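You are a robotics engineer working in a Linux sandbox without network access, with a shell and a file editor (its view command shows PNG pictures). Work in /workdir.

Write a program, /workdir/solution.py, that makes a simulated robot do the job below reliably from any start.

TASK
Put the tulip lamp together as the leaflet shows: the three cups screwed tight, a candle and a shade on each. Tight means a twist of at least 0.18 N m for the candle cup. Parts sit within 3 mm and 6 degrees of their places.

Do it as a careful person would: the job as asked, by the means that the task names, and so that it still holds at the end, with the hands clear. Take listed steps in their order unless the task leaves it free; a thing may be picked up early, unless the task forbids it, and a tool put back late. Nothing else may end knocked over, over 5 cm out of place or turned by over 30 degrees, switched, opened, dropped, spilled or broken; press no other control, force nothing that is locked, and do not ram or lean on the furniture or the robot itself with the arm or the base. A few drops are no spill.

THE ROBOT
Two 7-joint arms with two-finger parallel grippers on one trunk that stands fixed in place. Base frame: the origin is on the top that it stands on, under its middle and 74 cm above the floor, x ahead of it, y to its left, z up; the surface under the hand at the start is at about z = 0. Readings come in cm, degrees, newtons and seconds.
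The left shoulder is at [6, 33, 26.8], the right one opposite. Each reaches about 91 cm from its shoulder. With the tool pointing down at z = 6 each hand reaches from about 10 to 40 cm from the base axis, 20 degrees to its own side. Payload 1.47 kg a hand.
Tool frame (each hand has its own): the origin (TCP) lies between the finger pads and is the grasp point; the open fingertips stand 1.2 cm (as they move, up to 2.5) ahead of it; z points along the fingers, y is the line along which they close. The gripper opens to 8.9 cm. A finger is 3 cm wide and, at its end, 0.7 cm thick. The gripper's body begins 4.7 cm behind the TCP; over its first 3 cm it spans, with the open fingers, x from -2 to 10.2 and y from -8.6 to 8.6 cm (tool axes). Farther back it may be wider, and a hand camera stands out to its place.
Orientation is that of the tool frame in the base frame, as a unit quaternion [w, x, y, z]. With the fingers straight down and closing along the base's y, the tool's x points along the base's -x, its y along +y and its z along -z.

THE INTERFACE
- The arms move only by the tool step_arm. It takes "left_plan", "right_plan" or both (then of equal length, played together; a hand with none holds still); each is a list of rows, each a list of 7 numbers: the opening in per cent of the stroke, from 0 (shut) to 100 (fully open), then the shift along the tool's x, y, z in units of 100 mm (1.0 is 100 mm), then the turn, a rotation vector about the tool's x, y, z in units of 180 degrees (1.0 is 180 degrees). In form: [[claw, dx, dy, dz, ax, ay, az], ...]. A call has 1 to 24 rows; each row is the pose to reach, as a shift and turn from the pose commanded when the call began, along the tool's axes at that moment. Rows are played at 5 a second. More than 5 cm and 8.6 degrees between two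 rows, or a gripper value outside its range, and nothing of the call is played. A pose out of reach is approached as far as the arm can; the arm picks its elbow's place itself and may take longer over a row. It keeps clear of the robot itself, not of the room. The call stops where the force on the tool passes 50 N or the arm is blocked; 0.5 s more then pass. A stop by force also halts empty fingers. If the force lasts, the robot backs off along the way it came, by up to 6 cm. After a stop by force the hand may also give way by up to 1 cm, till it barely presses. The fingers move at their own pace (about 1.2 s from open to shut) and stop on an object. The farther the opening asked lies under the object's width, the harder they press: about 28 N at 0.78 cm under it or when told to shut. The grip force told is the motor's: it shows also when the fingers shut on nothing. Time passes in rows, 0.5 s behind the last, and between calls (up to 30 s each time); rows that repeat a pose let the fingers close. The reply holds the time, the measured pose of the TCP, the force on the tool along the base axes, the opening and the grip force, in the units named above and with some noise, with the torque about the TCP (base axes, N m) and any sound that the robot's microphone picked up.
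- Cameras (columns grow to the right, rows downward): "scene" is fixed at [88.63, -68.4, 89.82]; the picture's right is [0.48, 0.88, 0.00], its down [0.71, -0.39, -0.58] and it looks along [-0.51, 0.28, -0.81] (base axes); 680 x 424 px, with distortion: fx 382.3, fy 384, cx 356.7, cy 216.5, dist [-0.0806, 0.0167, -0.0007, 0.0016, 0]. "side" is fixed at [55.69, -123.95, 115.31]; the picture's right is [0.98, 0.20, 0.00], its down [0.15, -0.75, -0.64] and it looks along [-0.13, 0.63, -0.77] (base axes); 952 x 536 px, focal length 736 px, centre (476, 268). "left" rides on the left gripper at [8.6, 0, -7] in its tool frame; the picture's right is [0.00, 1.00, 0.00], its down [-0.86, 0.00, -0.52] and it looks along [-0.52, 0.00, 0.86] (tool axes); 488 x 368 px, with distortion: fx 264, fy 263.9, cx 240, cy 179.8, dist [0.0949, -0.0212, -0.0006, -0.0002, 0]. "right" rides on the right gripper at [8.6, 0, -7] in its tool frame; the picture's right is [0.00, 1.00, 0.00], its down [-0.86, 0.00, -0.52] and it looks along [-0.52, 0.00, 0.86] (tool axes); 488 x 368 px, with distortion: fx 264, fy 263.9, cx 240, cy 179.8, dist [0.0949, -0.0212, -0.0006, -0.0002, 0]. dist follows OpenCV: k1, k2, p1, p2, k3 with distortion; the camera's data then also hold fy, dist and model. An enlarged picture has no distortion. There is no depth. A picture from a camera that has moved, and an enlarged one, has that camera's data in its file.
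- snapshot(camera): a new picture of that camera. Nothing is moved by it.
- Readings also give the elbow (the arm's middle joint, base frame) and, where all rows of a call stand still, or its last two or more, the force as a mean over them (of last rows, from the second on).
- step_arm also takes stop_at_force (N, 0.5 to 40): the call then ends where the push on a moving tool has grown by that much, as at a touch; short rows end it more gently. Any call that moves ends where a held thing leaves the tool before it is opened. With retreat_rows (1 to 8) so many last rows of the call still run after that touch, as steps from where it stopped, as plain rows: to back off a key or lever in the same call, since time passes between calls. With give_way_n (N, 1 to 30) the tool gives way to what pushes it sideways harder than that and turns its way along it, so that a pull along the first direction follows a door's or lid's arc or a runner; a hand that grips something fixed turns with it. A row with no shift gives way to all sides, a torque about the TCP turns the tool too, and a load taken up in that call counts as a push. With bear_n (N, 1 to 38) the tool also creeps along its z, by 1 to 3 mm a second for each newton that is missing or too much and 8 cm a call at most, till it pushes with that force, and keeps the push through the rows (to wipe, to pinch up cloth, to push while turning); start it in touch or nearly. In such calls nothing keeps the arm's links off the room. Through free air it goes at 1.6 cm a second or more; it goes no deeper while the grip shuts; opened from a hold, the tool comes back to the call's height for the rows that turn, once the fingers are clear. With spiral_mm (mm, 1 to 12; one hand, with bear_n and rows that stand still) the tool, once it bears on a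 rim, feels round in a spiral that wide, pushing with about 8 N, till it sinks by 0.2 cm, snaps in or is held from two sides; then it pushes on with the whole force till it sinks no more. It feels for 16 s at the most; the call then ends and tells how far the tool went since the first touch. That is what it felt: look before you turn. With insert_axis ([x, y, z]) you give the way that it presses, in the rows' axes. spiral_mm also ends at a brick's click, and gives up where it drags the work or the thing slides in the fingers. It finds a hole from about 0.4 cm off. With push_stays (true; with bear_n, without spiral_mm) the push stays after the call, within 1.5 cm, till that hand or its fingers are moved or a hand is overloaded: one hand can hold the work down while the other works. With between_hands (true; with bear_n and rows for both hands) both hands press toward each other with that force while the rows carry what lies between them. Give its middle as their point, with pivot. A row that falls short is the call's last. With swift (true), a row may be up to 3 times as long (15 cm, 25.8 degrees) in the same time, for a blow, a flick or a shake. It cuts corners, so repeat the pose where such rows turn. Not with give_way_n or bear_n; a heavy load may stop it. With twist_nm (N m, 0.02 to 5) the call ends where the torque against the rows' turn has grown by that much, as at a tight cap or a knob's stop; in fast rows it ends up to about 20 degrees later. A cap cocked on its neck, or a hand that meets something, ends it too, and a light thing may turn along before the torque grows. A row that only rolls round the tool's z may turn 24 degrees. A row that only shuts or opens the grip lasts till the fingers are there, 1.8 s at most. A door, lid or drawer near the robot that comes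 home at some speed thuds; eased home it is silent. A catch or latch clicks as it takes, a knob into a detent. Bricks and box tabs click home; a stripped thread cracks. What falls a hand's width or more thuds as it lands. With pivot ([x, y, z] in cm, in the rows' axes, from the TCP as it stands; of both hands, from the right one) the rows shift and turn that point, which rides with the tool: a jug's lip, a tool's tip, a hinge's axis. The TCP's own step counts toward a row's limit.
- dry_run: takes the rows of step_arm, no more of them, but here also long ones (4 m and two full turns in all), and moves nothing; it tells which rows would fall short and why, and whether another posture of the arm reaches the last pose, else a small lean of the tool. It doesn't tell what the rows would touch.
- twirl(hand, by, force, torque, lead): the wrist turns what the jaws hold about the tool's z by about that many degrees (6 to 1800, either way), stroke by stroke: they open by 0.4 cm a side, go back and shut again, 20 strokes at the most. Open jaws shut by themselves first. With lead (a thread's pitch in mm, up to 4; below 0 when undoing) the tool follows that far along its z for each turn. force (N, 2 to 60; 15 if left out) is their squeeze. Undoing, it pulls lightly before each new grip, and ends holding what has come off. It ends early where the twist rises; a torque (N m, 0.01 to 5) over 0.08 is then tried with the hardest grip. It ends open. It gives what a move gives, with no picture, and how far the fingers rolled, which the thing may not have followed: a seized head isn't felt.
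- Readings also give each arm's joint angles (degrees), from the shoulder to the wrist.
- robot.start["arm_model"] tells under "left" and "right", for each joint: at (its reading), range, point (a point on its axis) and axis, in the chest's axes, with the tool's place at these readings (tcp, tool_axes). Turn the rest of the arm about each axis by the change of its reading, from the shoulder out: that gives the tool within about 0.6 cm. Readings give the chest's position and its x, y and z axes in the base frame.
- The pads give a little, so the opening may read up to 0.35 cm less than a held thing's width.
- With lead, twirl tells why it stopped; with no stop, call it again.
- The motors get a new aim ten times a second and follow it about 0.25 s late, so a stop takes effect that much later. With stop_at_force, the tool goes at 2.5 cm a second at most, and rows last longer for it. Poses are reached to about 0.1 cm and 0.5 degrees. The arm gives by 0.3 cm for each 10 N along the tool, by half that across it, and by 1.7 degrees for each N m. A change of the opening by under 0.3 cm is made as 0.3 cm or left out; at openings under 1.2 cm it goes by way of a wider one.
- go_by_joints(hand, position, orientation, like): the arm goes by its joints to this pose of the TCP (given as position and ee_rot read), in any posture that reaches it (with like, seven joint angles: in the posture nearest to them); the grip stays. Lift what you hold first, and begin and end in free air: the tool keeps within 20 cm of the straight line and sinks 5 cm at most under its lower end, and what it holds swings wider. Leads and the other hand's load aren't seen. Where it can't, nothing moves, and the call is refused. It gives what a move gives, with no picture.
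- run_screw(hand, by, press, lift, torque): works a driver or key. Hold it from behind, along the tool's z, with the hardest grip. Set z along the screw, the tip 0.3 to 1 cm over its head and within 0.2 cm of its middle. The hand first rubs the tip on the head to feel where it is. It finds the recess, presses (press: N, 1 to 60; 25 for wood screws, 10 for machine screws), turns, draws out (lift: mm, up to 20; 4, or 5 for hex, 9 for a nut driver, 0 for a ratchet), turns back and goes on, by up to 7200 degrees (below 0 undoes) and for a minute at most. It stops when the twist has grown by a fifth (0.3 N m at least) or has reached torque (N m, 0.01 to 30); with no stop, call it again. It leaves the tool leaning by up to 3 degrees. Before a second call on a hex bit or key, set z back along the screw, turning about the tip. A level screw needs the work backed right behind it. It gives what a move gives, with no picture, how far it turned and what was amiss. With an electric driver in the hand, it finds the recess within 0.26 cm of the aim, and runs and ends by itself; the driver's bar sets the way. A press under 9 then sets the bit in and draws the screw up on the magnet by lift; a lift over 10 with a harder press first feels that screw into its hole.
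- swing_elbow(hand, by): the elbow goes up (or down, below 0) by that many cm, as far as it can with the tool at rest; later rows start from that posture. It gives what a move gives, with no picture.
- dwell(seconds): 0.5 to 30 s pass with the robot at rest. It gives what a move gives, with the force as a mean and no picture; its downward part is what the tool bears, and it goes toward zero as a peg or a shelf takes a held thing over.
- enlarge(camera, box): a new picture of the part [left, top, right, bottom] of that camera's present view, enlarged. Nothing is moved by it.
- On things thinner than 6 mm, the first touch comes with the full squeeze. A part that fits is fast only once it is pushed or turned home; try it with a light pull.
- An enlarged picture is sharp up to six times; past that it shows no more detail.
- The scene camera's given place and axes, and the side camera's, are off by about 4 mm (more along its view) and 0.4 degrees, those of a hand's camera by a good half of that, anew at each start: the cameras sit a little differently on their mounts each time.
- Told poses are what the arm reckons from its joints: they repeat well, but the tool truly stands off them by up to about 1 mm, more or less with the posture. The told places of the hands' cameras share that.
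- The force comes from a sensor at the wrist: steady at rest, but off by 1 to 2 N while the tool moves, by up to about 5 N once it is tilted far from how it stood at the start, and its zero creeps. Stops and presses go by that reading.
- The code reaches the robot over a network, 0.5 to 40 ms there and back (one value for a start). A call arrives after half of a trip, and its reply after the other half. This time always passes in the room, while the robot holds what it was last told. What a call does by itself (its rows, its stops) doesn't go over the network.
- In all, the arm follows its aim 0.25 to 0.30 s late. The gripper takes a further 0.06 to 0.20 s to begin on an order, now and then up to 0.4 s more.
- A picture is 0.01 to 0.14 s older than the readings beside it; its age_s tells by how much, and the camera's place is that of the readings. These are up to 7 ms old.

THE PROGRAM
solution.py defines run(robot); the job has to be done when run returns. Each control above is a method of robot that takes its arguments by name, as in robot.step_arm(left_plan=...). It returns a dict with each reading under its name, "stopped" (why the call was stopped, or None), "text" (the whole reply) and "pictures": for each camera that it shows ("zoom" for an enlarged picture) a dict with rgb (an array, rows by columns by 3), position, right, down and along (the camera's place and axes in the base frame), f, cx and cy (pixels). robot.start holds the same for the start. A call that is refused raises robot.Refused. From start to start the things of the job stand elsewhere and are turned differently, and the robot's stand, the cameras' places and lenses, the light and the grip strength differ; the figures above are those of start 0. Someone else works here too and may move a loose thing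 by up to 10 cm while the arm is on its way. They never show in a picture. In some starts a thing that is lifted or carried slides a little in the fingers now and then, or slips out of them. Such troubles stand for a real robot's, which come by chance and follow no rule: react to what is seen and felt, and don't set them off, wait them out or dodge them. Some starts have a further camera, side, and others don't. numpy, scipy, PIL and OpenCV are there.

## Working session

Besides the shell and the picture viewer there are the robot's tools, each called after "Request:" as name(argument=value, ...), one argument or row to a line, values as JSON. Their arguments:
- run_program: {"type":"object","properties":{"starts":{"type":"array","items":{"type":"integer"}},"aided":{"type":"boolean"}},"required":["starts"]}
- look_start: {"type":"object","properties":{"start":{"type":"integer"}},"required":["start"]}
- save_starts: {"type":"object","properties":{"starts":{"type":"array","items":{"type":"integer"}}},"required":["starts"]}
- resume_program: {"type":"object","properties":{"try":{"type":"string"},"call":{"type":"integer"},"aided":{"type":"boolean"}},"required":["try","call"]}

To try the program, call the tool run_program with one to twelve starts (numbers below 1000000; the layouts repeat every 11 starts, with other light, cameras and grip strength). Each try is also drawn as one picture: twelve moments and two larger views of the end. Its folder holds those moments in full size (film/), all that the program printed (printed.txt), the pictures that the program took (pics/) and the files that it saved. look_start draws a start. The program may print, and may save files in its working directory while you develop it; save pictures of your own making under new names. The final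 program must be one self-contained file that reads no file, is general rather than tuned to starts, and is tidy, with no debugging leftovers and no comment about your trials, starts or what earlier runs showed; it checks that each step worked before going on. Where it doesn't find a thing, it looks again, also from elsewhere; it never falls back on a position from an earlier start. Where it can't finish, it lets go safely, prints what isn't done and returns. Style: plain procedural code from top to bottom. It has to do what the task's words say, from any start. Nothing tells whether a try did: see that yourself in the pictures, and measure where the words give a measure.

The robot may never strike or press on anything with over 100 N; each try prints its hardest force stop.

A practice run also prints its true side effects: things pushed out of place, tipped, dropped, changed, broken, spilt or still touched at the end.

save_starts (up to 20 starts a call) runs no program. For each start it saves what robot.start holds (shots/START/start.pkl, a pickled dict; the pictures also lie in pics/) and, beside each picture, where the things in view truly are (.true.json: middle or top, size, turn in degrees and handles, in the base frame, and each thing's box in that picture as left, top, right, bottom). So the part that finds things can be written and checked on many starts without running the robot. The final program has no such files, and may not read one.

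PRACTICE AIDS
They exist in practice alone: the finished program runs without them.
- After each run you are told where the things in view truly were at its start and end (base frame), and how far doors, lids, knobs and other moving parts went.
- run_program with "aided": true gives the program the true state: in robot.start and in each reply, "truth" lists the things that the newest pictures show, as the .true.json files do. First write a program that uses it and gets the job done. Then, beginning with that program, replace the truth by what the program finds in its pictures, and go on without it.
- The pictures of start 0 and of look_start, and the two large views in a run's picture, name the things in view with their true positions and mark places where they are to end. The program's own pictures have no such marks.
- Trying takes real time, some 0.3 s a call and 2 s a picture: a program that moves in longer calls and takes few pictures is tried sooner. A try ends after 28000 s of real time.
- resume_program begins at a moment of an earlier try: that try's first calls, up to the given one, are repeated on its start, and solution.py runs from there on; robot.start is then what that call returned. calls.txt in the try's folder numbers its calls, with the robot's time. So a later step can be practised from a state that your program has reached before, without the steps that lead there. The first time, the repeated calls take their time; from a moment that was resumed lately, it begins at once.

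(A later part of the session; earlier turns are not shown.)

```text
truly, at the end (base frame, cm): red stem middle [32.0, -24.6, 4.6], turned 39.0 degrees; brass collar middle [32.0, -24.6, 7.8], turned -140.0 degrees; brass branch middle [32.0, -24.6, 10.1], turned 137.0 degrees; drip dish middle [25.8, -18.7, 10.0], turned 90.0 degrees; white candle middle [38.2, -30.4, 15.1], turned 86.0 degrees; tulip shade middle [38.1, -30.5, 16.4], turned -101.0 degrees; drip dish middle [31.9, -24.6, 12.4], turned 173.0 degrees; white candle middle [25.8, -18.8, 15.1], turned 101.0 degrees; tulip shade middle [32.0, -24.6, 18.8], turned -115.0 degrees; drip dish middle [38.2, -30.5, 10.0], turned 100.0 degrees; white candle middle [32.0, -24.6, 17.5], turned 122.0 degrees; tulip shade middle [25.8, -18.8, 16.4], turned 131.0 degrees; candle cup middle [38.1, -30.4, 11.6], turned -123.0 degrees; candle cup middle [25.8, -18.8, 11.6], turned 29.0 degrees; candle cup middle [31.9, -24.6, 14.0], turned 140.0 degrees; lamp foot middle [31.9, -24.6, 6.7], turned -46.0 degrees
   54.7 s  taking the stem at [ 62.1 -32.9   2.6] lean 0
  113.0 s  the stem is on post 0
  113.0 s  taking the collar at [ 42.7 -12.    0.6] lean 0
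  147.7 s  the collar is on post 0
  147.7 s  taking the branch at [ 32.3 -42.1   1.7] lean 0
  178.5 s  the branch is on post 0
  178.5 s  taking the dish at [17.1 12.5  0.6] lean 0
  202.7 s  the dish is on post 0
  202.7 s  taking the dish at [  1.9 -18.3   0.6] lean -30
  236.0 s  taking the dish at [22.4  3.6  0.6] lean 0
  261.9 s  the dish is on post -1
  261.9 s  taking the dish at [ 21.7 -18.4   0.6] lean -35
  291.6 s  taking the dish at [27.2 -3.9  0.6] lean 0
  316.6 s  the dish is on post 1
  316.6 s  taking the cup at [15.7 -6.4  1.8] lean 0
  408.5 s  the cup was turned by 1040.0 degrees: None
  433.0 s  the cup was turned by 63.0 degrees: the twist at the wrist rose to the torque asked for
  435.3 s  the cup is on post 0
  435.3 s  taking the cup at [11.3  1.4  1.8] lean -16
  463.1 s  taking the cup at [20.7 -0.1  1.8] lean 0
  554.4 s  the cup was turned by 1060.0 degrees: None
  576.5 s  the cup was turned by 21.0 degrees: the twist at the wrist rose to the torque asked for
  578.8 s  the cup is on post -1
  578.8 s  taking the cup at [ 13.  -25.2   1.8] lean -35
  606.1 s  taking the cup at [17.4 -7.4  1.8] lean 0
  705.6 s  the cup was turned by 1084.0 degrees: the twist at the wrist rose to the torque asked for
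  708.0 s  the cup is on post 1
  708.0 s  taking the candle at [ 56.6 -58.9   3.5] lean 0
  737.6 s  the candle is on post 0
  737.6 s  taking the candle at [ 38.1 -16.9   3.5] lean 0
  766.0 s  the candle is on post -1
  766.0 s  taking the candle at [ 27.8 -14.2   3.5] lean -16
  792.3 s  taking the candle at [27.2 -3.8  3.5] lean 0
  818.0 s  the candle is on post 1
  818.0 s  taking the shade at [ 76.6 -34.7   4.2] lean 0
  853.9 s  the shade is on post -1
  853.9 s  taking the shade at [ 50.8 -29.    4.3] lean 0
  886.1 s  the shade is on post 1
  886.1 s  taking the shade at [ 47.4 -18.9   4.2] lean 0
  917.6 s  the shade is on post 0
The lamp is together.

start 119: the program ran to its end; ended at 1078 s after 681 calls; force stops 0; side effects: none; picture: runs/025_start119/film.png
truly, at the start (base frame, cm): red stem middle [79.0, -43.4, 2.6], turned -69.0 degrees; brass collar middle [18.8, 19.1, 0.6], turned 167.0 degrees; brass branch middle [44.3, -21.1, 1.7], turned -46.0 degrees; drip dish middle [28.2, -7.6, 0.6], turned 96.0 degrees; white candle middle [46.9, -35.7, 3.5], turned -104.0 degrees; tulip shade middle [34.6, -44.0, 4.3], turned 94.0 degrees; drip dish middle [19.7, -27.9, 0.6], turned -88.0 degrees; white candle middle [29.6, -36.8, 3.5], turned 101.0 degrees; tulip shade middle [59.9, -64.4, 4.3], turned -156.0 degrees; drip dish middle [17.1, 2.5, 0.6], turned 18.0 degrees; white candle middle [57.1, -27.0, 3.5], turned 101.0 degrees; tulip shade middle [68.0, -38.9, 4.3], turned -145.0 degrees; candle cup middle [20.2, -39.6, 1.8], turned 42.0 degrees; candle cup middle [11.5, -7.9, 1.8], turned -44.0 degrees; candle cup middle [27.2, -18.1, 1.8], turned -157.0 degrees; lamp leaflet middle [58.8, -3.3, 13.3], turned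 -56.0 degrees
truly, at the end (base frame, cm): red stem middle [35.5, -28.1, 4.6], turned -112.0 degrees; brass collar middle [35.6, -28.1, 7.8], turned 56.0 degrees; brass branch middle [35.6, -28.1, 10.1], turned -44.0 degrees; drip dish middle [35.6, -28.1, 12.4], turned 2.0 degrees; white candle middle [29.5, -22.2, 15.1], turned 7.0 degrees; tulip shade middle [35.6, -28.1, 18.8], turned 57.0 degrees; drip dish middle [29.5, -22.2, 10.0], turned -46.0 degrees; white candle middle [41.7, -34.0, 15.1], turned 80.0 degrees; tulip shade middle [41.7, -33.9, 16.4], turned -165.0 degrees; drip dish middle [41.8, -34.1, 10.0], turned -82.0 degrees; white candle middle [35.6, -28.0, 17.5], turned 50.0 degrees; tulip shade middle [29.5, -22.1, 16.4], turned -4.0 degrees; candle cup middle [41.7, -34.0, 11.6], turned 40.0 degrees; candle cup middle [35.6, -28.1, 14.0], turned 166.0 degrees; candle cup middle [29.5, -22.2, 11.6], turned -110.0 degrees; lamp foot middle [35.6, -28.1, 6.7], turned -45.0 degrees
s  the stem has slipped out
  103.4 s  taking the stem at [ 78.4 -44.2   2.6] lean 8
  133.8 s  taking the stem at [ 63.1 -51.5   2.6] lean 0
  166.5 s  the stem is on post 0
  166.5 s  taking the collar at [18.7 19.1  0.6] lean 0
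  179.8 s  the collar has slipped out
  191.9 s  taking the collar at [18.9 19.1  0.6] lean 0
  207.5 s  the collar has slipped out
  219.6 s  taking the collar at [19.  19.1  0.6] lean 0
  256.6 s  the collar is on post 0
  256.6 s  taking the branch at [ 44.2 -21.1   1.7] lean 0
  287.1 s  the branch is on post 0
  287.1 s  taking the dish at [28.3 -7.6  0.6] lean 0
  315.0 s  the dish is on post 0
  315.0 s  taking the dish at [17.   2.6  0.6] lean 0
  346.0 s  the dish is on post -1
  346.0 s  taking the dish at [ 19.7 -27.9   0.6] lean -35
  374.4 s  taking the dish at [24.8 -7.1  0.6] lean 0
  400.9 s  the dish is on post 1
  400.9 s  taking the cup at [11.3 -8.   1.8] lean 0
  495.9 s  the cup was turned by 1060.0 degrees: None
  520.4 s  the cup was turned by 37.0 degrees: the twist at the wrist rose to the torque asked for
  522.8 s  the cup is on post 0
  522.8 s  taking the cup at [ 27.2 -18.2   1.8] lean -16
  536.6 s  the cup has slipped out
  544.0 s  taking the cup at [ 32.3 -17.2   1.8] lean -16
  551.1 s  taking the cup at [ 20.1 -39.6   1.8] lean -30
  586.8 s  taking the cup at [ 22.4 -10.3   1.8] lean 0
  678.5 s  the cup was turned by 1020.0 degrees: None
  702.7 s  the cup was turned by 63.0 degrees: the twist at the wrist rose to the torque asked for
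  705.1 s  the cup is on post -1
  705.1 s  taking the cup at [ 31.9 -17.6   2.1] lean -24
  732.0 s  taking the cup at [35.7 -6.3  2.1] lean -16
  759.8 s  taking the cup at [30.  -6.2  1.8] lean 0
  864.2 s  the cup was turned by 1082.0 degrees: the twist at the wrist rose to the torque asked for
  866.5 s  the cup is on post 1
  866.5 s  taking the candle at [ 57.2 -27.2   3.5] lean 0
  892.6 s  the candle is on post 0
  892.6 s  taking the candle at [ 29.7 -36.9   3.5] lean 0
  920.9 s  the candle is on post -1
  920.9 s  taking the candle at [ 46.9 -35.7   3.5] lean -16
  949.7 s  taking the candle at [ 63.1 -51.5   3.5] lean 0
  976.8 s  the candle is on post 1
  976.8 s  taking the shade at [ 59.9 -64.4   4.2] lean 0
 1011.4 s  the shade is on post -1
 1011.4 s  taking the shade at [ 67.9 -38.8   4.2] lean 0
 1043.1 s  the shade is on post 1
 1043.1 s  taking the shade at [ 34.5 -44.1   4.2] lean 0
 1075.8 s  the shade is on post 0
The lamp is together.

start 120: the program ran to its end; ended at 887 s after 554 calls; force stops 0; side effects: none; picture: runs/025_start120/film.png
truly, at the start (base frame, cm): red stem middle [27.2, -8.4, 2.6], turned -122.0 degrees; brass collar middle [41.8, 54.0, 0.6], turned 164.0 degrees; brass branch middle [38.3, 15.5, 1.7], turned -132.0 degrees; drip dish middle [34.9, 49.9, 0.6], turned 75.0 degrees; white candle middle [17.2, 26.6, 3.5], turned -40.0 degrees; tulip shade middle [22.2, 40.1, 4.3], turned -98.0 degrees; drip dish middle [57.4, 56.1, 0.6], turned 108.0 degrees; white candle middle [25.3, 8.7, 3.5], turned -64.0 degrees; tulip shade middle [23.0, 1.6, 4.3], turned -30.0 degrees; drip dish middle [73.4, 49.0, 0.6], turned 24.0 degrees; white candle middle [10.8, 23.5, 3.5], turned 83.0 degrees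; tulip shade middle [3.9, 9.8, 4.3], turned 141.0 degrees; candle cup middle [45.4, 44.0, 1.8], turned -94.0 degrees; candle cup middle [62.0, 44.0, 1.8], turned -55.0 degrees; candle cup middle [48.3, 36.1, 1.8], turned -45.0 degrees; lamp leaflet middle [62.1, 6.2, 13.3], turned -121.0 degrees
truly, at the end (base frame, cm): red stem middle [35.4, 28.1, 4.6], turned -18.0 degrees; brass collar middle [35.5, 28.2, 7.8], turned 175.0 degrees; brass branch middle [35.5, 28.2, 10.1], turned -139.0 degrees; drip dish middle [35.5, 28.2, 12.4], turned 85.0 degrees; white candle middle [41.9, 33.8, 15.1], turned 67.0 degrees; tulip shade middle [41.9, 33.7, 16.4], turned -75.0 degrees; drip dish middle [29.0, 22.5, 10.0], turned -56.0 degrees; white candle middle [35.4, 28.2, 17.5], turned 58.0 degrees; tulip shade middle [29.1, 22.6, 16.4], turned -106.0 degrees; drip dish middle [41.8, 33.8, 10.0], turned 52.0 degrees; white candle middle [29.1, 22.6, 15.1], turned -7.0 degrees; tulip shade middle [35.5, 28.1, 18.8], turned -116.0 degrees; candle cup middle [29.1, 22.6, 11.6], turned 41.0 degrees; candle cup middle [35.4, 28.2, 14.0], turned -65.0 degrees; candle cup middle [41.9, 33.8, 11.6], turned -14.0 degrees; lamp foot middle [35.4, 28.2, 6.7], turned -136.0 degrees
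   56.2 s  taking the stem at [27.1 -8.4  2.6] lean 0
  113.4 s  the stem is on post 0
  113.4 s  taking the collar at [41.7 54.   0.6] lean 0
  144.7 s  the collar is on post 0
  144.7 s  taking the branch at [38.4 15.5  1.7] lean 0
  172.1 s  the branch is on post 0
  172.1 s  taking the dish at [34.9 49.9  0.6] lean 0
  199.6 s  the dish is on post 0
  199.6 s  taking the dish at [57.4 56.1  0.6] lean 0
  224.1 s  the dish is on post -1
  224.1 s  taking the dish at [73.4 49.   0.6] lean 0
  252.4 s  the dish is on post 1
  252.4 s  taking the cup at [61.9 44.   1.8] lean 0
  349.3 s  the cup was turned by 1083.0 degrees: the twist at the wrist rose to the torque asked for
  351.6 s  the cup is on post 0
  351.6 s  taking the cup at [45.3 44.   1.8] lean 0
  446.5 s  the cup was turned by 1000.0 degrees: None
  470.4 s  the cup was turned by 82.0 degrees: the twist at the wrist rose to the torque asked for
  472.8 s  the cup is on post -1
  472.8 s  taking the cup at [48.3 36.1  1.8] lean 0
  572.4 s  the cup was turned by 1089.0 degrees: the twist at the wrist rose to the torque asked for
  574.8 s  the cup is on post 1
  574.8 s  taking the candle at [25.3  8.7  3.5] lean 0
  603.2 s  the candle is on post 0
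  603.2 s  taking the candle at [10.8 23.6  3.5] lean -35
  631.6 s  taking the candle at [35.7  6.2  3.5] lean 0
  657.4 s  the candle is on post -1
  657.4 s  taking the candle at [17.2 26.7  3.5] lean -35
  686.8 s  taking the candle at [35.7  6.2  3.5] lean 0
  713.6 s  the candle is on post 1
  713.6 s  taking the shade at [22.9  1.6  4.2] lean 0
  748.4 s  the shade is on post -1
  748.4 s  taking the shade at [3.9 9.9 4.2] lean 0
  761.4 s  there is no shade at [3.9 9.9]
  761.4 s  could not take the shade: it is not between the fingers
  768.8 s  taking the shade at [22.2 40.1  4.2] lean -16
  796.7 s  taking the shade at [33.8 49.   4.2] lean 0
  826.1 s  the shade is on post 1
  826.1 s  taking the shade at [ 8.1 16.2  4.2] lean -16
  855.4 s  taking the shade at [20.7  0.1  4.2] lean 0
  884.5 s  the shade is on post 0
The lamp is together.
```

View /workdir/runs/025_start113/film.png

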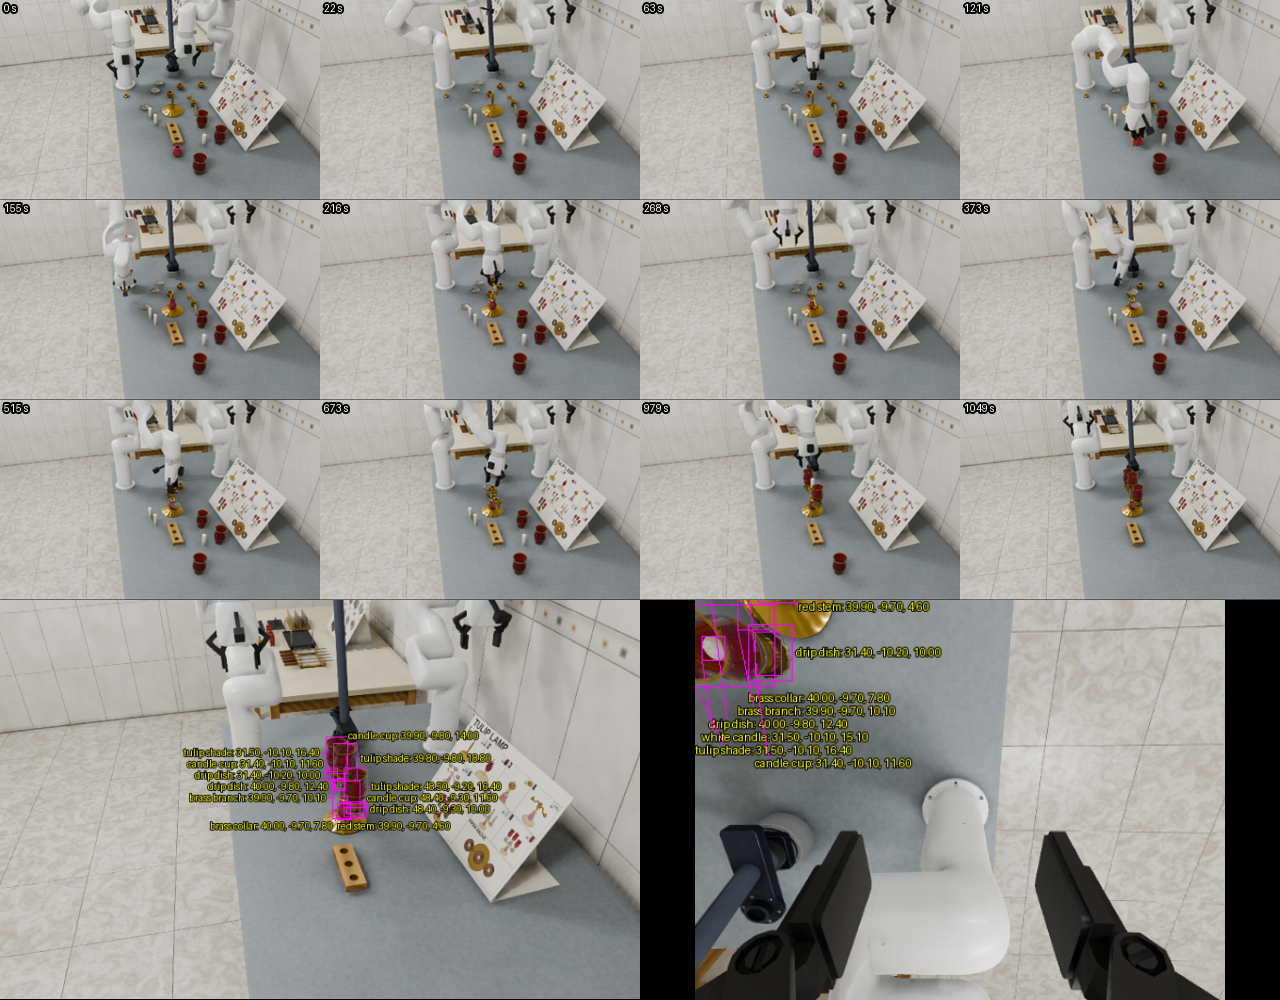

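```bash
cd /workdir; ls runs/025_start113 runs/025_start113/film; grep -il "hardest\|force stop" runs/025_start113/*.txt; cp solution.py keep/v4_run025.py
```

```text
runs/025_start113:
calls.txt
film
film.png
pics
printed.txt
solution.py

runs/025_start113/film:
00_0s.png
01_22s.png
02_63s.png
03_121s.png
04_155s.png
05_216s.png
06_268s.png
07_373s.png
08_515s.png
09_673s.png
10_979s.png
11_1049s.png
```

```bash
cd /workdir && ls && ls src keep && wc -l solution.py && cmp solution.py keep/v4_run025.py && echo same && sed -n 1,420p solution.py
```

```text
dev
keep
m1.png
m2.png
pics
runs
shots
solution.py
src
start0
keep:
src_v3
src_v4
v1.py
v2.py
v3.py
v4.py
v4_run025.py

src:
a_head.py
b_shapes.py
c_pictures.py
d_finding.py
e_motion.py
f_looking.py
g_picking.py
h_building.py
1934 solution.py
same
"""Puts the tulip lamp together: stem, collar, branch, dishes, cups, candles, shades.

One arm does the work.  Its camera maps the table by fitting the parts' shapes to the edges in its pictures.
Each part is then looked at closely, taken from above (and first stood up or moved, where that is needed),
measured in the hand, lowered onto its post by feel, and checked there.  The cups are screwed down to a torque.

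Lengths are in cm, angles in degrees, forces in N.  A pose is a point p and a matrix R whose
columns are the axes.  A thing is a dict with its kind and the pose of the middle of its underside.
"""
import cv2
import numpy as np
from scipy.spatial.transform import Rotation

X, Y, Z = np.eye(3)
# All that is known of the robot and the room; run() sets it up.
world = {}


# ---------------------------------------------------------------- small geometry

def turn(axis, degrees):
    return Rotation.from_rotvec(np.asarray(axis, float) * np.radians(degrees)).as_matrix()


def heading(degrees):
    return np.array([np.cos(np.radians(degrees)), np.sin(np.radians(degrees)), 0.0])


def azimuth(v):
    return np.degrees(np.arctan2(v[..., 1], v[..., 0]))


def wrap(degrees):
    return (degrees + 180) % 360 - 180


def unit(v):
    return v / (np.linalg.norm(v, axis=-1, keepdims=True) + 1e-12)


def angle_between(a, b):
    return np.degrees(np.arccos(np.clip(a @ b, -1, 1)))


def turn_onto(a, b):
    """The smallest rotation that takes direction a to direction b."""
    return turn(unit(np.cross(a, b)), angle_between(a, b))


def level_distance(a, b):
    return np.linalg.norm((a - b)[..., :2], axis=-1)


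def tool_down(yaw, lean=0.0):
    """Fingers down and the camera's side towards yaw; a positive lean swings the fingers that way."""
    x = heading(yaw)
    return np.column_stack([x, np.cross(-Z, x), -Z]) @ turn(Y, lean)


# ---------------------------------------------------------------- shapes

def lathe(profile, creases=(), p=(0, 0, 0), R=np.eye(3)):
    """A solid of revolution.  profile: (radius, height) round its section; creases: corners seen as lines."""
    profile = np.array(profile, float)
    radius, top = profile.max(0)
    section = np.zeros((int(top * 40) + 3, int(radius * 40) + 3), np.uint8)
    outline = np.round(profile * 40 + [0, 1]).astype(np.int32)
    cv2.fillPoly(section, [outline], 1)
    return dict(profile=profile, creases=creases, p=np.array(p, float), R=R,
                half=np.array([radius, radius, top / 2]), section=cv2.erode(section, np.ones((3, 3))) > 0)


def rod(radius, a, b):
    a, b = np.array(a, float), np.array(b, float)
    length = np.linalg.norm(b - a)
    return lathe([(0, 0), (radius, 0), (radius, length), (0, length)], (), a, turn_onto(Z, unit(b - a)))


def box(size, p=(0, 0, 0), R=np.eye(3)):
    """A box that stands with the middle of its underside at p."""
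    return dict(p=np.array(p, float), R=R, half=np.array(size, float) / 2)


def stud(p):
    return lathe([(0, 0), (0.3, 0), (0.3, 1.48), (0.2, 1.6), (0, 1.6)], (), p)


def branch_solids():
    solids = [lathe([(0, 0), (1.5, 0), (1.4, 0.4), (1.25, 0.9), (1.12, 2.5), (1.28, 3.0), (1.48, 3.4), (0, 3.4)], (6,)),
              box((1.34, 0.84, 0.04), (0, 0, 3.36))]
    bends = [(1.1, 1.6), (2.3, 2.35), (3.2, 2.62), (4.0, 2.3), (4.9, 1.1), (5.8, 0.54), (7.3, 0.52)]
    for side in (-1, 1):
        solids.append(lathe([(0, 0), (1.28, 0), (1.28, 0.98), (0, 0.98)], (2,), (side * ARM, 0, 0)))
        solids.append(stud((side * ARM, 0, 1)))
        solids += [rod(0.4, (side * a[0], 0, a[1]), (side * b[0], 0, b[1])) for a, b in zip(bends, bends[1:])]
    return solids


# From the middle of the branch to the stud at each of its ends.
ARM = 8.5
SHAPES = {
    "stem": [lathe([(0.77, 0), (1.45, 0), (1.45, 0.4), (2.08, 1.3), (2.16, 2.2), (1.52, 3.6), (1.22, 4.5),
                    (1.4, 5.2), (0.77, 5.2)], (0, 1, 7, 8))],
    "collar": [lathe([(0.9, 0), (1.5, 0), (1.7, 0.2), (1.7, 1.0), (1.5, 1.2), (0.9, 1.2), (0.78, 1.07), (0.78, 0.13)],
                     (3, 4, 5, 6))],
    "branch": branch_solids(),
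    "dish": [lathe([(0.43, 0), (1.3, 0), (2.66, 0.6), (2.81, 1.2), (2.61, 1.2), (2.42, 0.67), (1.3, 0.4), (0.35, 0.4)],
                   (0, 3, 4, 5, 7))],
    "cup": [lathe([(0.33, 0), (1.2, 0), (1.2, 0.8), (2.1, 1.4), (2.1, 2.4), (1.55, 2.4), (1.55, 3.37), (1.4, 3.6),
                   (1.12, 3.6), (1.04, 3.46), (1.04, 1.8), (0.33, 1.8)], (0, 1, 4, 5, 7, 8, 9))],
    "candle": [lathe([(0, 0), (0.85, 0), (0.965, 0.18), (0.965, 6.38), (0.38, 7.0), (0, 7.0)], (3,))],
    "shade": [lathe([(1.65, 0), (1.96, 0), (1.9, 1.1), (2.57, 2.17), (2.87, 3.6), (2.7, 5.2), (2.36, 6.9),
                     (2.47, 7.6), (2.9, 8.5), (2.65, 8.5), (2.17, 7.0), (2.55, 3.6), (1.6, 1.1)], (0, 1, 8, 9))],
    "foot": [lathe([(0, 0), (5.98, 0), (5.98, 0.58), (1.6, 2.0), (0, 2.0)]),
             lathe([(0, 0), (0.7, 0), (0.7, 6.4), (0, 6.4)], (), (0, 0, 2)),
             box((1.2, 0.7, 3.4), (0, 0, 8.4)), stud((0, 0, 11.8))],
    "block": [box((15.0, 5.0, 2.1))],
    "leaflet": [box((42.0, 0.3, 30.3), (0, -9.4, 0), turn(X, -30))],
    "column": [lathe([(0, 0), (6.4, 0), (6.4, 1.0), (0, 1.0)]), rod(4.8, (0, 0, 0), (0, 0, 32))],
    "trunk": [rod(5.4, (0, 0, 0), (0, 0, 8)), box((21, 5.5, 3.5), (-2, 0, 8)), rod(2.3, (-0.5, 0, 10), (-14, 0, 75))],
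}
SHAPES.update(key=SHAPES["foot"][2:3], pin=SHAPES["foot"][1::2])
# From close by, a candle also shows the rims of its ends and its wick.
CLOSE_UP = dict(SHAPES, candle=[dict(SHAPES["candle"][0], creases=(1, 3, 4)), rod(0.06, (0, 0, 7), (0, 0, 7.7))])
# The room that the arm leaves round a thing, and the room that it may cover in a picture.
BULK = dict(SHAPES, branch=[box((19.6, 3.0, 3.4))], leaflet=SHAPES["leaflet"] + [box((42, 14, 9), (0, 3, 0))])
BULK_SEEN = dict(SHAPES, leaflet=SHAPES["leaflet"] + [box((42, 0.3, 22), (0, 9.6, 0), turn(X, 22)), box((42, 19, 0.3))])


def thing(kind, p, R=np.eye(3)):
    return dict(kind=kind, p=np.array(p, float), R=R)


def solids_of(things, shapes=SHAPES):
    """The solids of these things, placed in the base frame."""
    return [dict(s, p=t["p"] + t["R"] @ s["p"], R=t["R"] @ s["R"]) for t in things for s in shapes[t["kind"]]]


def height_of(kind):
    return max(s["p"][2] + 2 * s["half"][2] * s["R"][2, 2] for s in SHAPES[kind])


def radius_of(kind):
    return SHAPES[kind][0]["half"][0]


def middle(t):
    return t["p"] + t["R"][:, 2] * height_of(t["kind"]) / 2


def tilt_of(t):
    return angle_between(t["R"][:, 2], Z)


def hull_rings(solid, count=24):
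    """Rings of points, (rings, count, 3); each two neighbours span one convex piece of the solid."""
    if "profile" in solid:
        around = np.linspace(0, 2 * np.pi, count, endpoint=False)
        r, z = solid["profile"].T[:, :, None]
        local = np.stack([r * np.cos(around), r * np.sin(around), z + 0 * around], -1)
    else:
        local = np.array([[(x, y, z) for x in (-1, 1) for y in (-1, 1)] for z in (0, 2)]) * solid["half"]
    return local @ solid["R"].T + solid["p"]


def distance_to(solid, points):
    """Signed distance from points to the cylinder or box that bounds the solid."""
    local = np.abs((points - solid["p"]) @ solid["R"] - [0, 0, solid["half"][2]])
    if "profile" in solid:
        local = np.stack([np.hypot(local[..., 0], local[..., 1]), local[..., 2]], -1) - solid["half"][1:]
    else:
        local = local - solid["half"]
    return np.linalg.norm(np.maximum(local, 0), axis=-1) + np.minimum(local.max(-1), 0)


def fingertip(opening):
    """How far the fingertips stand ahead of the TCP at this opening."""
    return np.sqrt(5.5 ** 2 - (opening / 2 - 0.9) ** 2) - 3.0


def finger_solids(p, R, opening):
    solids = []
    for side in (-1, 1):
        for thickness, back in ((0.95, 0.0), (1.5, 0.75), (2.6, 3.4)):
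            corner = np.array([0, side * (opening + thickness) / 2, fingertip(opening) - 7])
            solids.append(box((3.1, thickness, 7 - back), p + R @ corner, R))
    return solids


# ---------------------------------------------------------------- pictures

def view_of(shot, camera, screens):
    """A picture without distortion, with its camera's pose; screens are solids that hide part of it."""
    R = np.column_stack([shot["right"], shot["down"], shot["along"]])
    view = dict(rgb=shot["rgb"], f=shot["f"], centre=np.array([shot["cx"], shot["cy"]]), camera=camera,
                told=(np.array(shot["position"], float), R), screens=screens)
    view["inside"] = shot.get("inside", np.ones(shot["rgb"].shape[:2], bool))
    smooth = cv2.GaussianBlur(np.sqrt(shot["rgb"].astype(np.float32) + 12) * 22, (0, 0), 1.1)
    gx, gy = (cv2.Sobel(smooth, cv2.CV_32F, *order, scale=1 / 8) for order in ((1, 0), (0, 1)))
    view["tensor"] = np.dstack([(gx * gx).mean(2), (gx * gy).mean(2), (gy * gy).mean(2)])
    xx, xy, yy = cv2.split(view["tensor"])
    view["grain"] = max(0.6, 2.2 * float(np.sqrt(np.percentile((xx + yy)[view["inside"]], 20))))
    view["lines"] = np.dstack([xx - yy, 2 * xy]) / (xx + yy + (2 * view["grain"]) ** 2)[:, :, None]
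    return mounted(view)


def mounted(view):
    """Corrects the told pose of a view by what has been measured of its camera's mount."""
    (p, R), mount = view["told"], world["mount"].get(view["camera"], np.zeros(6))
    view.update(p=p + R @ mount[:3], R=R @ Rotation.from_rotvec(mount[3:]).as_matrix())
    return view


def project(view, points):
    local = (points - view["p"]) @ view["R"]
    return local[..., :2] / np.maximum(local[..., 2:], 0.5) * view["f"] + view["centre"]


def point_at(view, pixel, height):
    """The point at this height that shows at this pixel."""
    ray = view["R"] @ np.r_[(pixel - view["centre"]) / view["f"], 1]
    return view["p"] + ray * (height - view["p"][2]) / min(ray[2], -0.05)


def sample(image, pixels):
    """The image's values at these pixels; zero outside it."""
    column, row = np.moveaxis(np.round(pixels).astype(int), -1, 0)
    inside = (column >= 0) & (row >= 0) & (column < image.shape[1]) & (row < image.shape[0])
    values = image[row * inside, column * inside]
    return values * inside.reshape(inside.shape + (1,) * (image.ndim - 2))


def silhouette(view, solids):
    mask = np.zeros(view["rgb"].shape[:2], np.uint8)
    for solid in solids:
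        rings = hull_rings(solid)
        depths = ((rings - view["p"]) @ view["R"][:, 2] - 1.0)[:, :, None]
        for a, b, depth_a, depth_b in zip(rings, rings[1:], depths, depths[1:]):
            cut = a + (b - a) * depth_a / (depth_a - depth_b + 1e-9)
            corners = np.vstack([a, b, cut])[np.vstack([depth_a, depth_b, -depth_a * depth_b])[:, 0] > 0]
            if len(corners) > 2:
                pixels = project(view, corners).round().astype(np.int32)
                cv2.fillConvexPoly(mask, cv2.convexHull(pixels), 1)
    return mask > 0


def thickness(mask):
    """For each pixel of the mask, its distance from the nearest one outside."""
    return cv2.distanceTransform(mask.astype(np.uint8), cv2.DIST_L2, 5)


def grown(mask, pixels):
    """The mask widened by so many pixels, or narrowed where that is negative."""
    return thickness(~mask) <= pixels if pixels > 0 else thickness(mask) > -pixels


def stitched(shots):
    """One picture from enlarged tiles of the same view."""
    f = max(shot["f"] for shot in shots)
    corners = np.array([(np.array(corner) - [s["cx"], s["cy"]]) * f / s["f"]
                        for s in shots for corner in ((0, 0), s["rgb"].shape[1::-1])])
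    centre, size = -corners.min(0), tuple(np.ptp(corners, axis=0).astype(int))
    total = np.zeros((size[1], size[0], 4), np.float32)
    for s in shots:
        rows, columns = s["rgb"].shape[:2]
        weight = np.outer(np.bartlett(rows), np.bartlett(columns))[:, :, None] ** 2
        tile = (np.dstack([s["rgb"], np.ones((rows, columns))]) * weight).astype(np.float32)
        scale = f / s["f"]
        total += cv2.warpAffine(tile, np.c_[scale * np.eye(2), centre - scale * np.array([s["cx"], s["cy"]])], size)
    rgb = (total[:, :, :3] / np.maximum(total[:, :, 3:], 1e-20)).clip(0, 255).astype(np.uint8)
    inside = cv2.erode((total[:, :, 3] > 0).astype(np.uint8), np.ones((9, 9)), borderValue=0) > 0
    return dict(shots[0], rgb=rgb, f=f, cx=centre[0], cy=centre[1], inside=inside)


# ---------------------------------------------------------------- fitting shapes to edges

def lathe_edges(solid, eye, spacing):
    """Rows of a point and a direction along the outline and the creases that face the eye, in the solid's frame."""
    profile = solid["profile"]
    runs = np.roll(profile, -1, 0) - profile
    normals = unit(runs[:, ::-1] * [1, -1])
    away, bearing = np.hypot(eye[0], eye[1]) + 1e-9, np.arctan2(eye[1], eye[0])
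    pieces = []
    for i, (r, z) in enumerate(profile):
        if r > 0:
            around = np.linspace(0, 2 * np.pi, int(6.3 * r / spacing) + 3, endpoint=False)
            faces = normals[[i - 1, i]]
            facing = faces[:, :1] * (away * np.cos(around - bearing) - r) + faces[:, 1:] * (eye[2] - z) > 0
            around = around[facing.any(0) if i in solid["creases"] else facing[0] != facing[1]]
            cos, sin = np.cos(around), np.sin(around)
            pieces.append(np.column_stack([r * cos, r * sin, z + 0 * cos, -sin, cos, 0 * cos]))
        if normals[i, 0] > 0.01:
            cosine = (r - normals[i, 1] * (eye[2] - z) / normals[i, 0]) / away
            count = int(np.linalg.norm(runs[i]) / spacing) + 1
            for side in (-1, 1) if abs(cosine) < 1 else ():
                around = bearing + side * np.arccos(cosine)
                plane = np.array([[np.cos(around), np.sin(around), 0], Z])
                points = (profile[i] + np.outer((np.arange(count) + 0.5) / count, runs[i])) @ plane
                pieces.append(np.hstack([points, np.tile(unit(runs[i]) @ plane, (count, 1))]))
    return np.vstack(pieces)


def box_edges(solid, eye, spacing):
    """Rows of a point and a direction along the edges that face the eye, in the box's frame."""
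    half, axes = solid["half"], np.eye(3)
    eye = eye - half[2] * Z
    pieces = [np.zeros((0, 6))]
    for i, j, k in ((0, 1, 2), (1, 2, 0), (2, 0, 1)):
        count = int(2 * half[i] / spacing) + 1
        line = np.outer((np.arange(count) + 0.5) / count * 2 - 1, half[i] * axes[i]) + half[2] * Z
        for a, b in ((-1, -1), (-1, 1), (1, -1), (1, 1)):
            if a * eye[j] > half[j] or b * eye[k] > half[k]:
                points = line + a * half[j] * axes[j] + b * half[k] * axes[k]
                pieces.append(np.hstack([points, np.tile(axes[i], (count, 1))]))
    return np.vstack(pieces)


def hidden(points, eye, solids):
    """Which of the points lie behind or in the solids."""
    behind = np.zeros(len(points), bool)
    rays = unit(eye - points)
    lengths = np.linalg.norm(eye - points, axis=1)
    for solid in solids:
        half = solid["half"] - 0.02
        start, ray = (points - solid["p"]) @ solid["R"] - solid["half"][2] * Z, rays @ solid["R"] + 1e-9
        a, b = (-half - start) / ray, (half - start) / ray
        near, far = np.maximum(np.minimum(a, b).max(1), 0), np.minimum(np.maximum(a, b).min(1), lengths)
        through = np.flatnonzero((far > near) & ~behind)
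        if "profile" in solid and len(through):
            steps = np.linspace(near[through], far[through], int(8 * half.max()) % 64 + 24)
            x, y, z = np.moveaxis(start[through] + steps[:, :, None] * ray[through], -1, 0)
            cells = np.stack([np.hypot(x, y) * 40, (z + solid["half"][2]) * 40 + 1], -1)
            through = through[sample(solid["section"], cells).any(0)]
        behind[through] = True
    return behind


def in_line(solids, eye, target, radius):
    """The solids that may stand between the eye and a ball."""
    if not solids:
        return []
    centres = np.array([s["p"] + s["R"][:, 2] * s["half"][2] for s in solids])
    reach = np.linalg.norm([s["half"] for s in solids], axis=1) + radius
    line = eye - target
    nearest = target + np.outer(np.clip((centres - target) @ line / (line @ line), 0, 1), line)
    return [s for s, near in zip(solids, np.linalg.norm(centres - nearest, axis=1) < reach) if near]


def distance_seen(view, things):
    return np.linalg.norm(view.get("focus", [middle(things[0])])[0] - view["p"])


def edges(view, things, others=()):
    """The things' edges that the view can show: points, their normals in the picture, and their share of all."""
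    per_cm = view["f"] / distance_seen(view, things)
    solids = solids_of(things, CLOSE_UP if per_cm > 24 else SHAPES)
    corners = project(view, np.vstack([hull_rings(s, 6).reshape(-1, 3) for s in solids]))
    if (corners.max(0) < 0).any() or (corners.min(0) > view["rgb"].shape[1::-1]).any():
        return np.zeros((0, 3)), np.zeros((0, 2)), 0.0
    spacing = max(0.08, 3.0 / per_cm)
    pieces = []
    for s in solids:
        local = (lathe_edges if "profile" in s else box_edges)(s, (view["p"] - s["p"]) @ s["R"], spacing)
        pieces.append(np.hstack([local[:, :3] @ s["R"].T + s["p"], local[:, 3:] @ s["R"].T]))
    found = np.vstack(pieces)
    if "focus" in view:
        found = found[np.linalg.norm(found[:, :3] - view["focus"][0], axis=1) < view["focus"][1]]
    found = found[~hidden(found[:, :3], view["p"], solids)]
    whole = max(len(found), 1)
    ahead = (found[:, :3] - view["p"]) @ view["R"][:, 2] > 2
    found = found[ahead & sample(view["inside"], project(view, found[:, :3]))]
    if len(found):
        centre = found[:, :3].mean(0)
        radius = np.linalg.norm(found[:, :3] - centre, axis=1).max()
        screens = in_line(view["screens"] + solids_of(others), view["p"], centre, radius)
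        found = found[~hidden(found[:, :3], view["p"], screens)]
    points = found[:, :3]
    along = unit(project(view, points + 0.01 * found[:, 3:]) - project(view, points))
    return points, along[:, ::-1] * [-1, 1], len(found) / whole


def agreement(view, pixels, normals):
    """From -1 to 1: how well the picture shows edges with these normals at these pixels."""
    doubled = np.column_stack([normals[:, 0] ** 2 - normals[:, 1] ** 2, 2 * normals[:, 0] * normals[:, 1]])
    return (sample(view["lines"], pixels) * doubled).sum(-1)


def moved(things, twist, pivot):
    """The things after a shift twist[:3] and a turn twist[3:] (radians) about the pivot."""
    R = Rotation.from_rotvec(twist[3:]).as_matrix()
    return [dict(t, p=pivot + twist[:3] + R @ (t["p"] - pivot), R=R @ t["R"]) for t in things]


def level_twists(reach, step, turns=(0,)):
    """A grid of moves over the table."""
    shifts = np.arange(-round(reach / step), round(reach / step) + 1) * step
    return np.array([(x, y, 0, 0, 0, np.radians(a)) for x in shifts for y in shifts for a in turns])


def search(views, things, twists, others=(), pivot=None):
    """The things after that one of the twists which lays their edges best on the pictures."""
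    pivot = middle(things[0]) if pivot is None else pivot
    turns = Rotation.from_rotvec(twists[:, 3:]).as_matrix().transpose(0, 2, 1)
    scores = -1e-3 * np.linalg.norm(twists, axis=1)
    for view in views:
        points, normals, _ = edges(view, things, others)
        every = len(points) // 100 + 1
        placed = (points[::every] - pivot) @ turns + pivot + twists[:, None, :3]
        scores += every * agreement(view, project(view, placed), normals[::every]).sum(1)
    return moved(things, twists[scores.argmax()], pivot)


def edge_offsets(view, points, normals, reach):
    """How far, in pixels along its normal, the picture's edge lies from each point, and a weight for that."""
    steps = np.linspace(-reach, reach, int(4 * reach) + 1)
    at = (project(view, points)[:, None] + steps[:, None] * normals[:, None]).astype(np.float32)
    xx, xy, yy = np.moveaxis(cv2.remap(view["tensor"], at, None, cv2.INTER_LINEAR), -1, 0)
    across = normals[:, :1] ** 2 * xx + 2 * normals[:, :1] * normals[:, 1:] * xy + normals[:, 1:] ** 2 * yy
    strength = np.sqrt(np.maximum(across, 0))
    before, here, after = strength[:, :-2], strength[:, 1:-1], strength[:, 2:]
```

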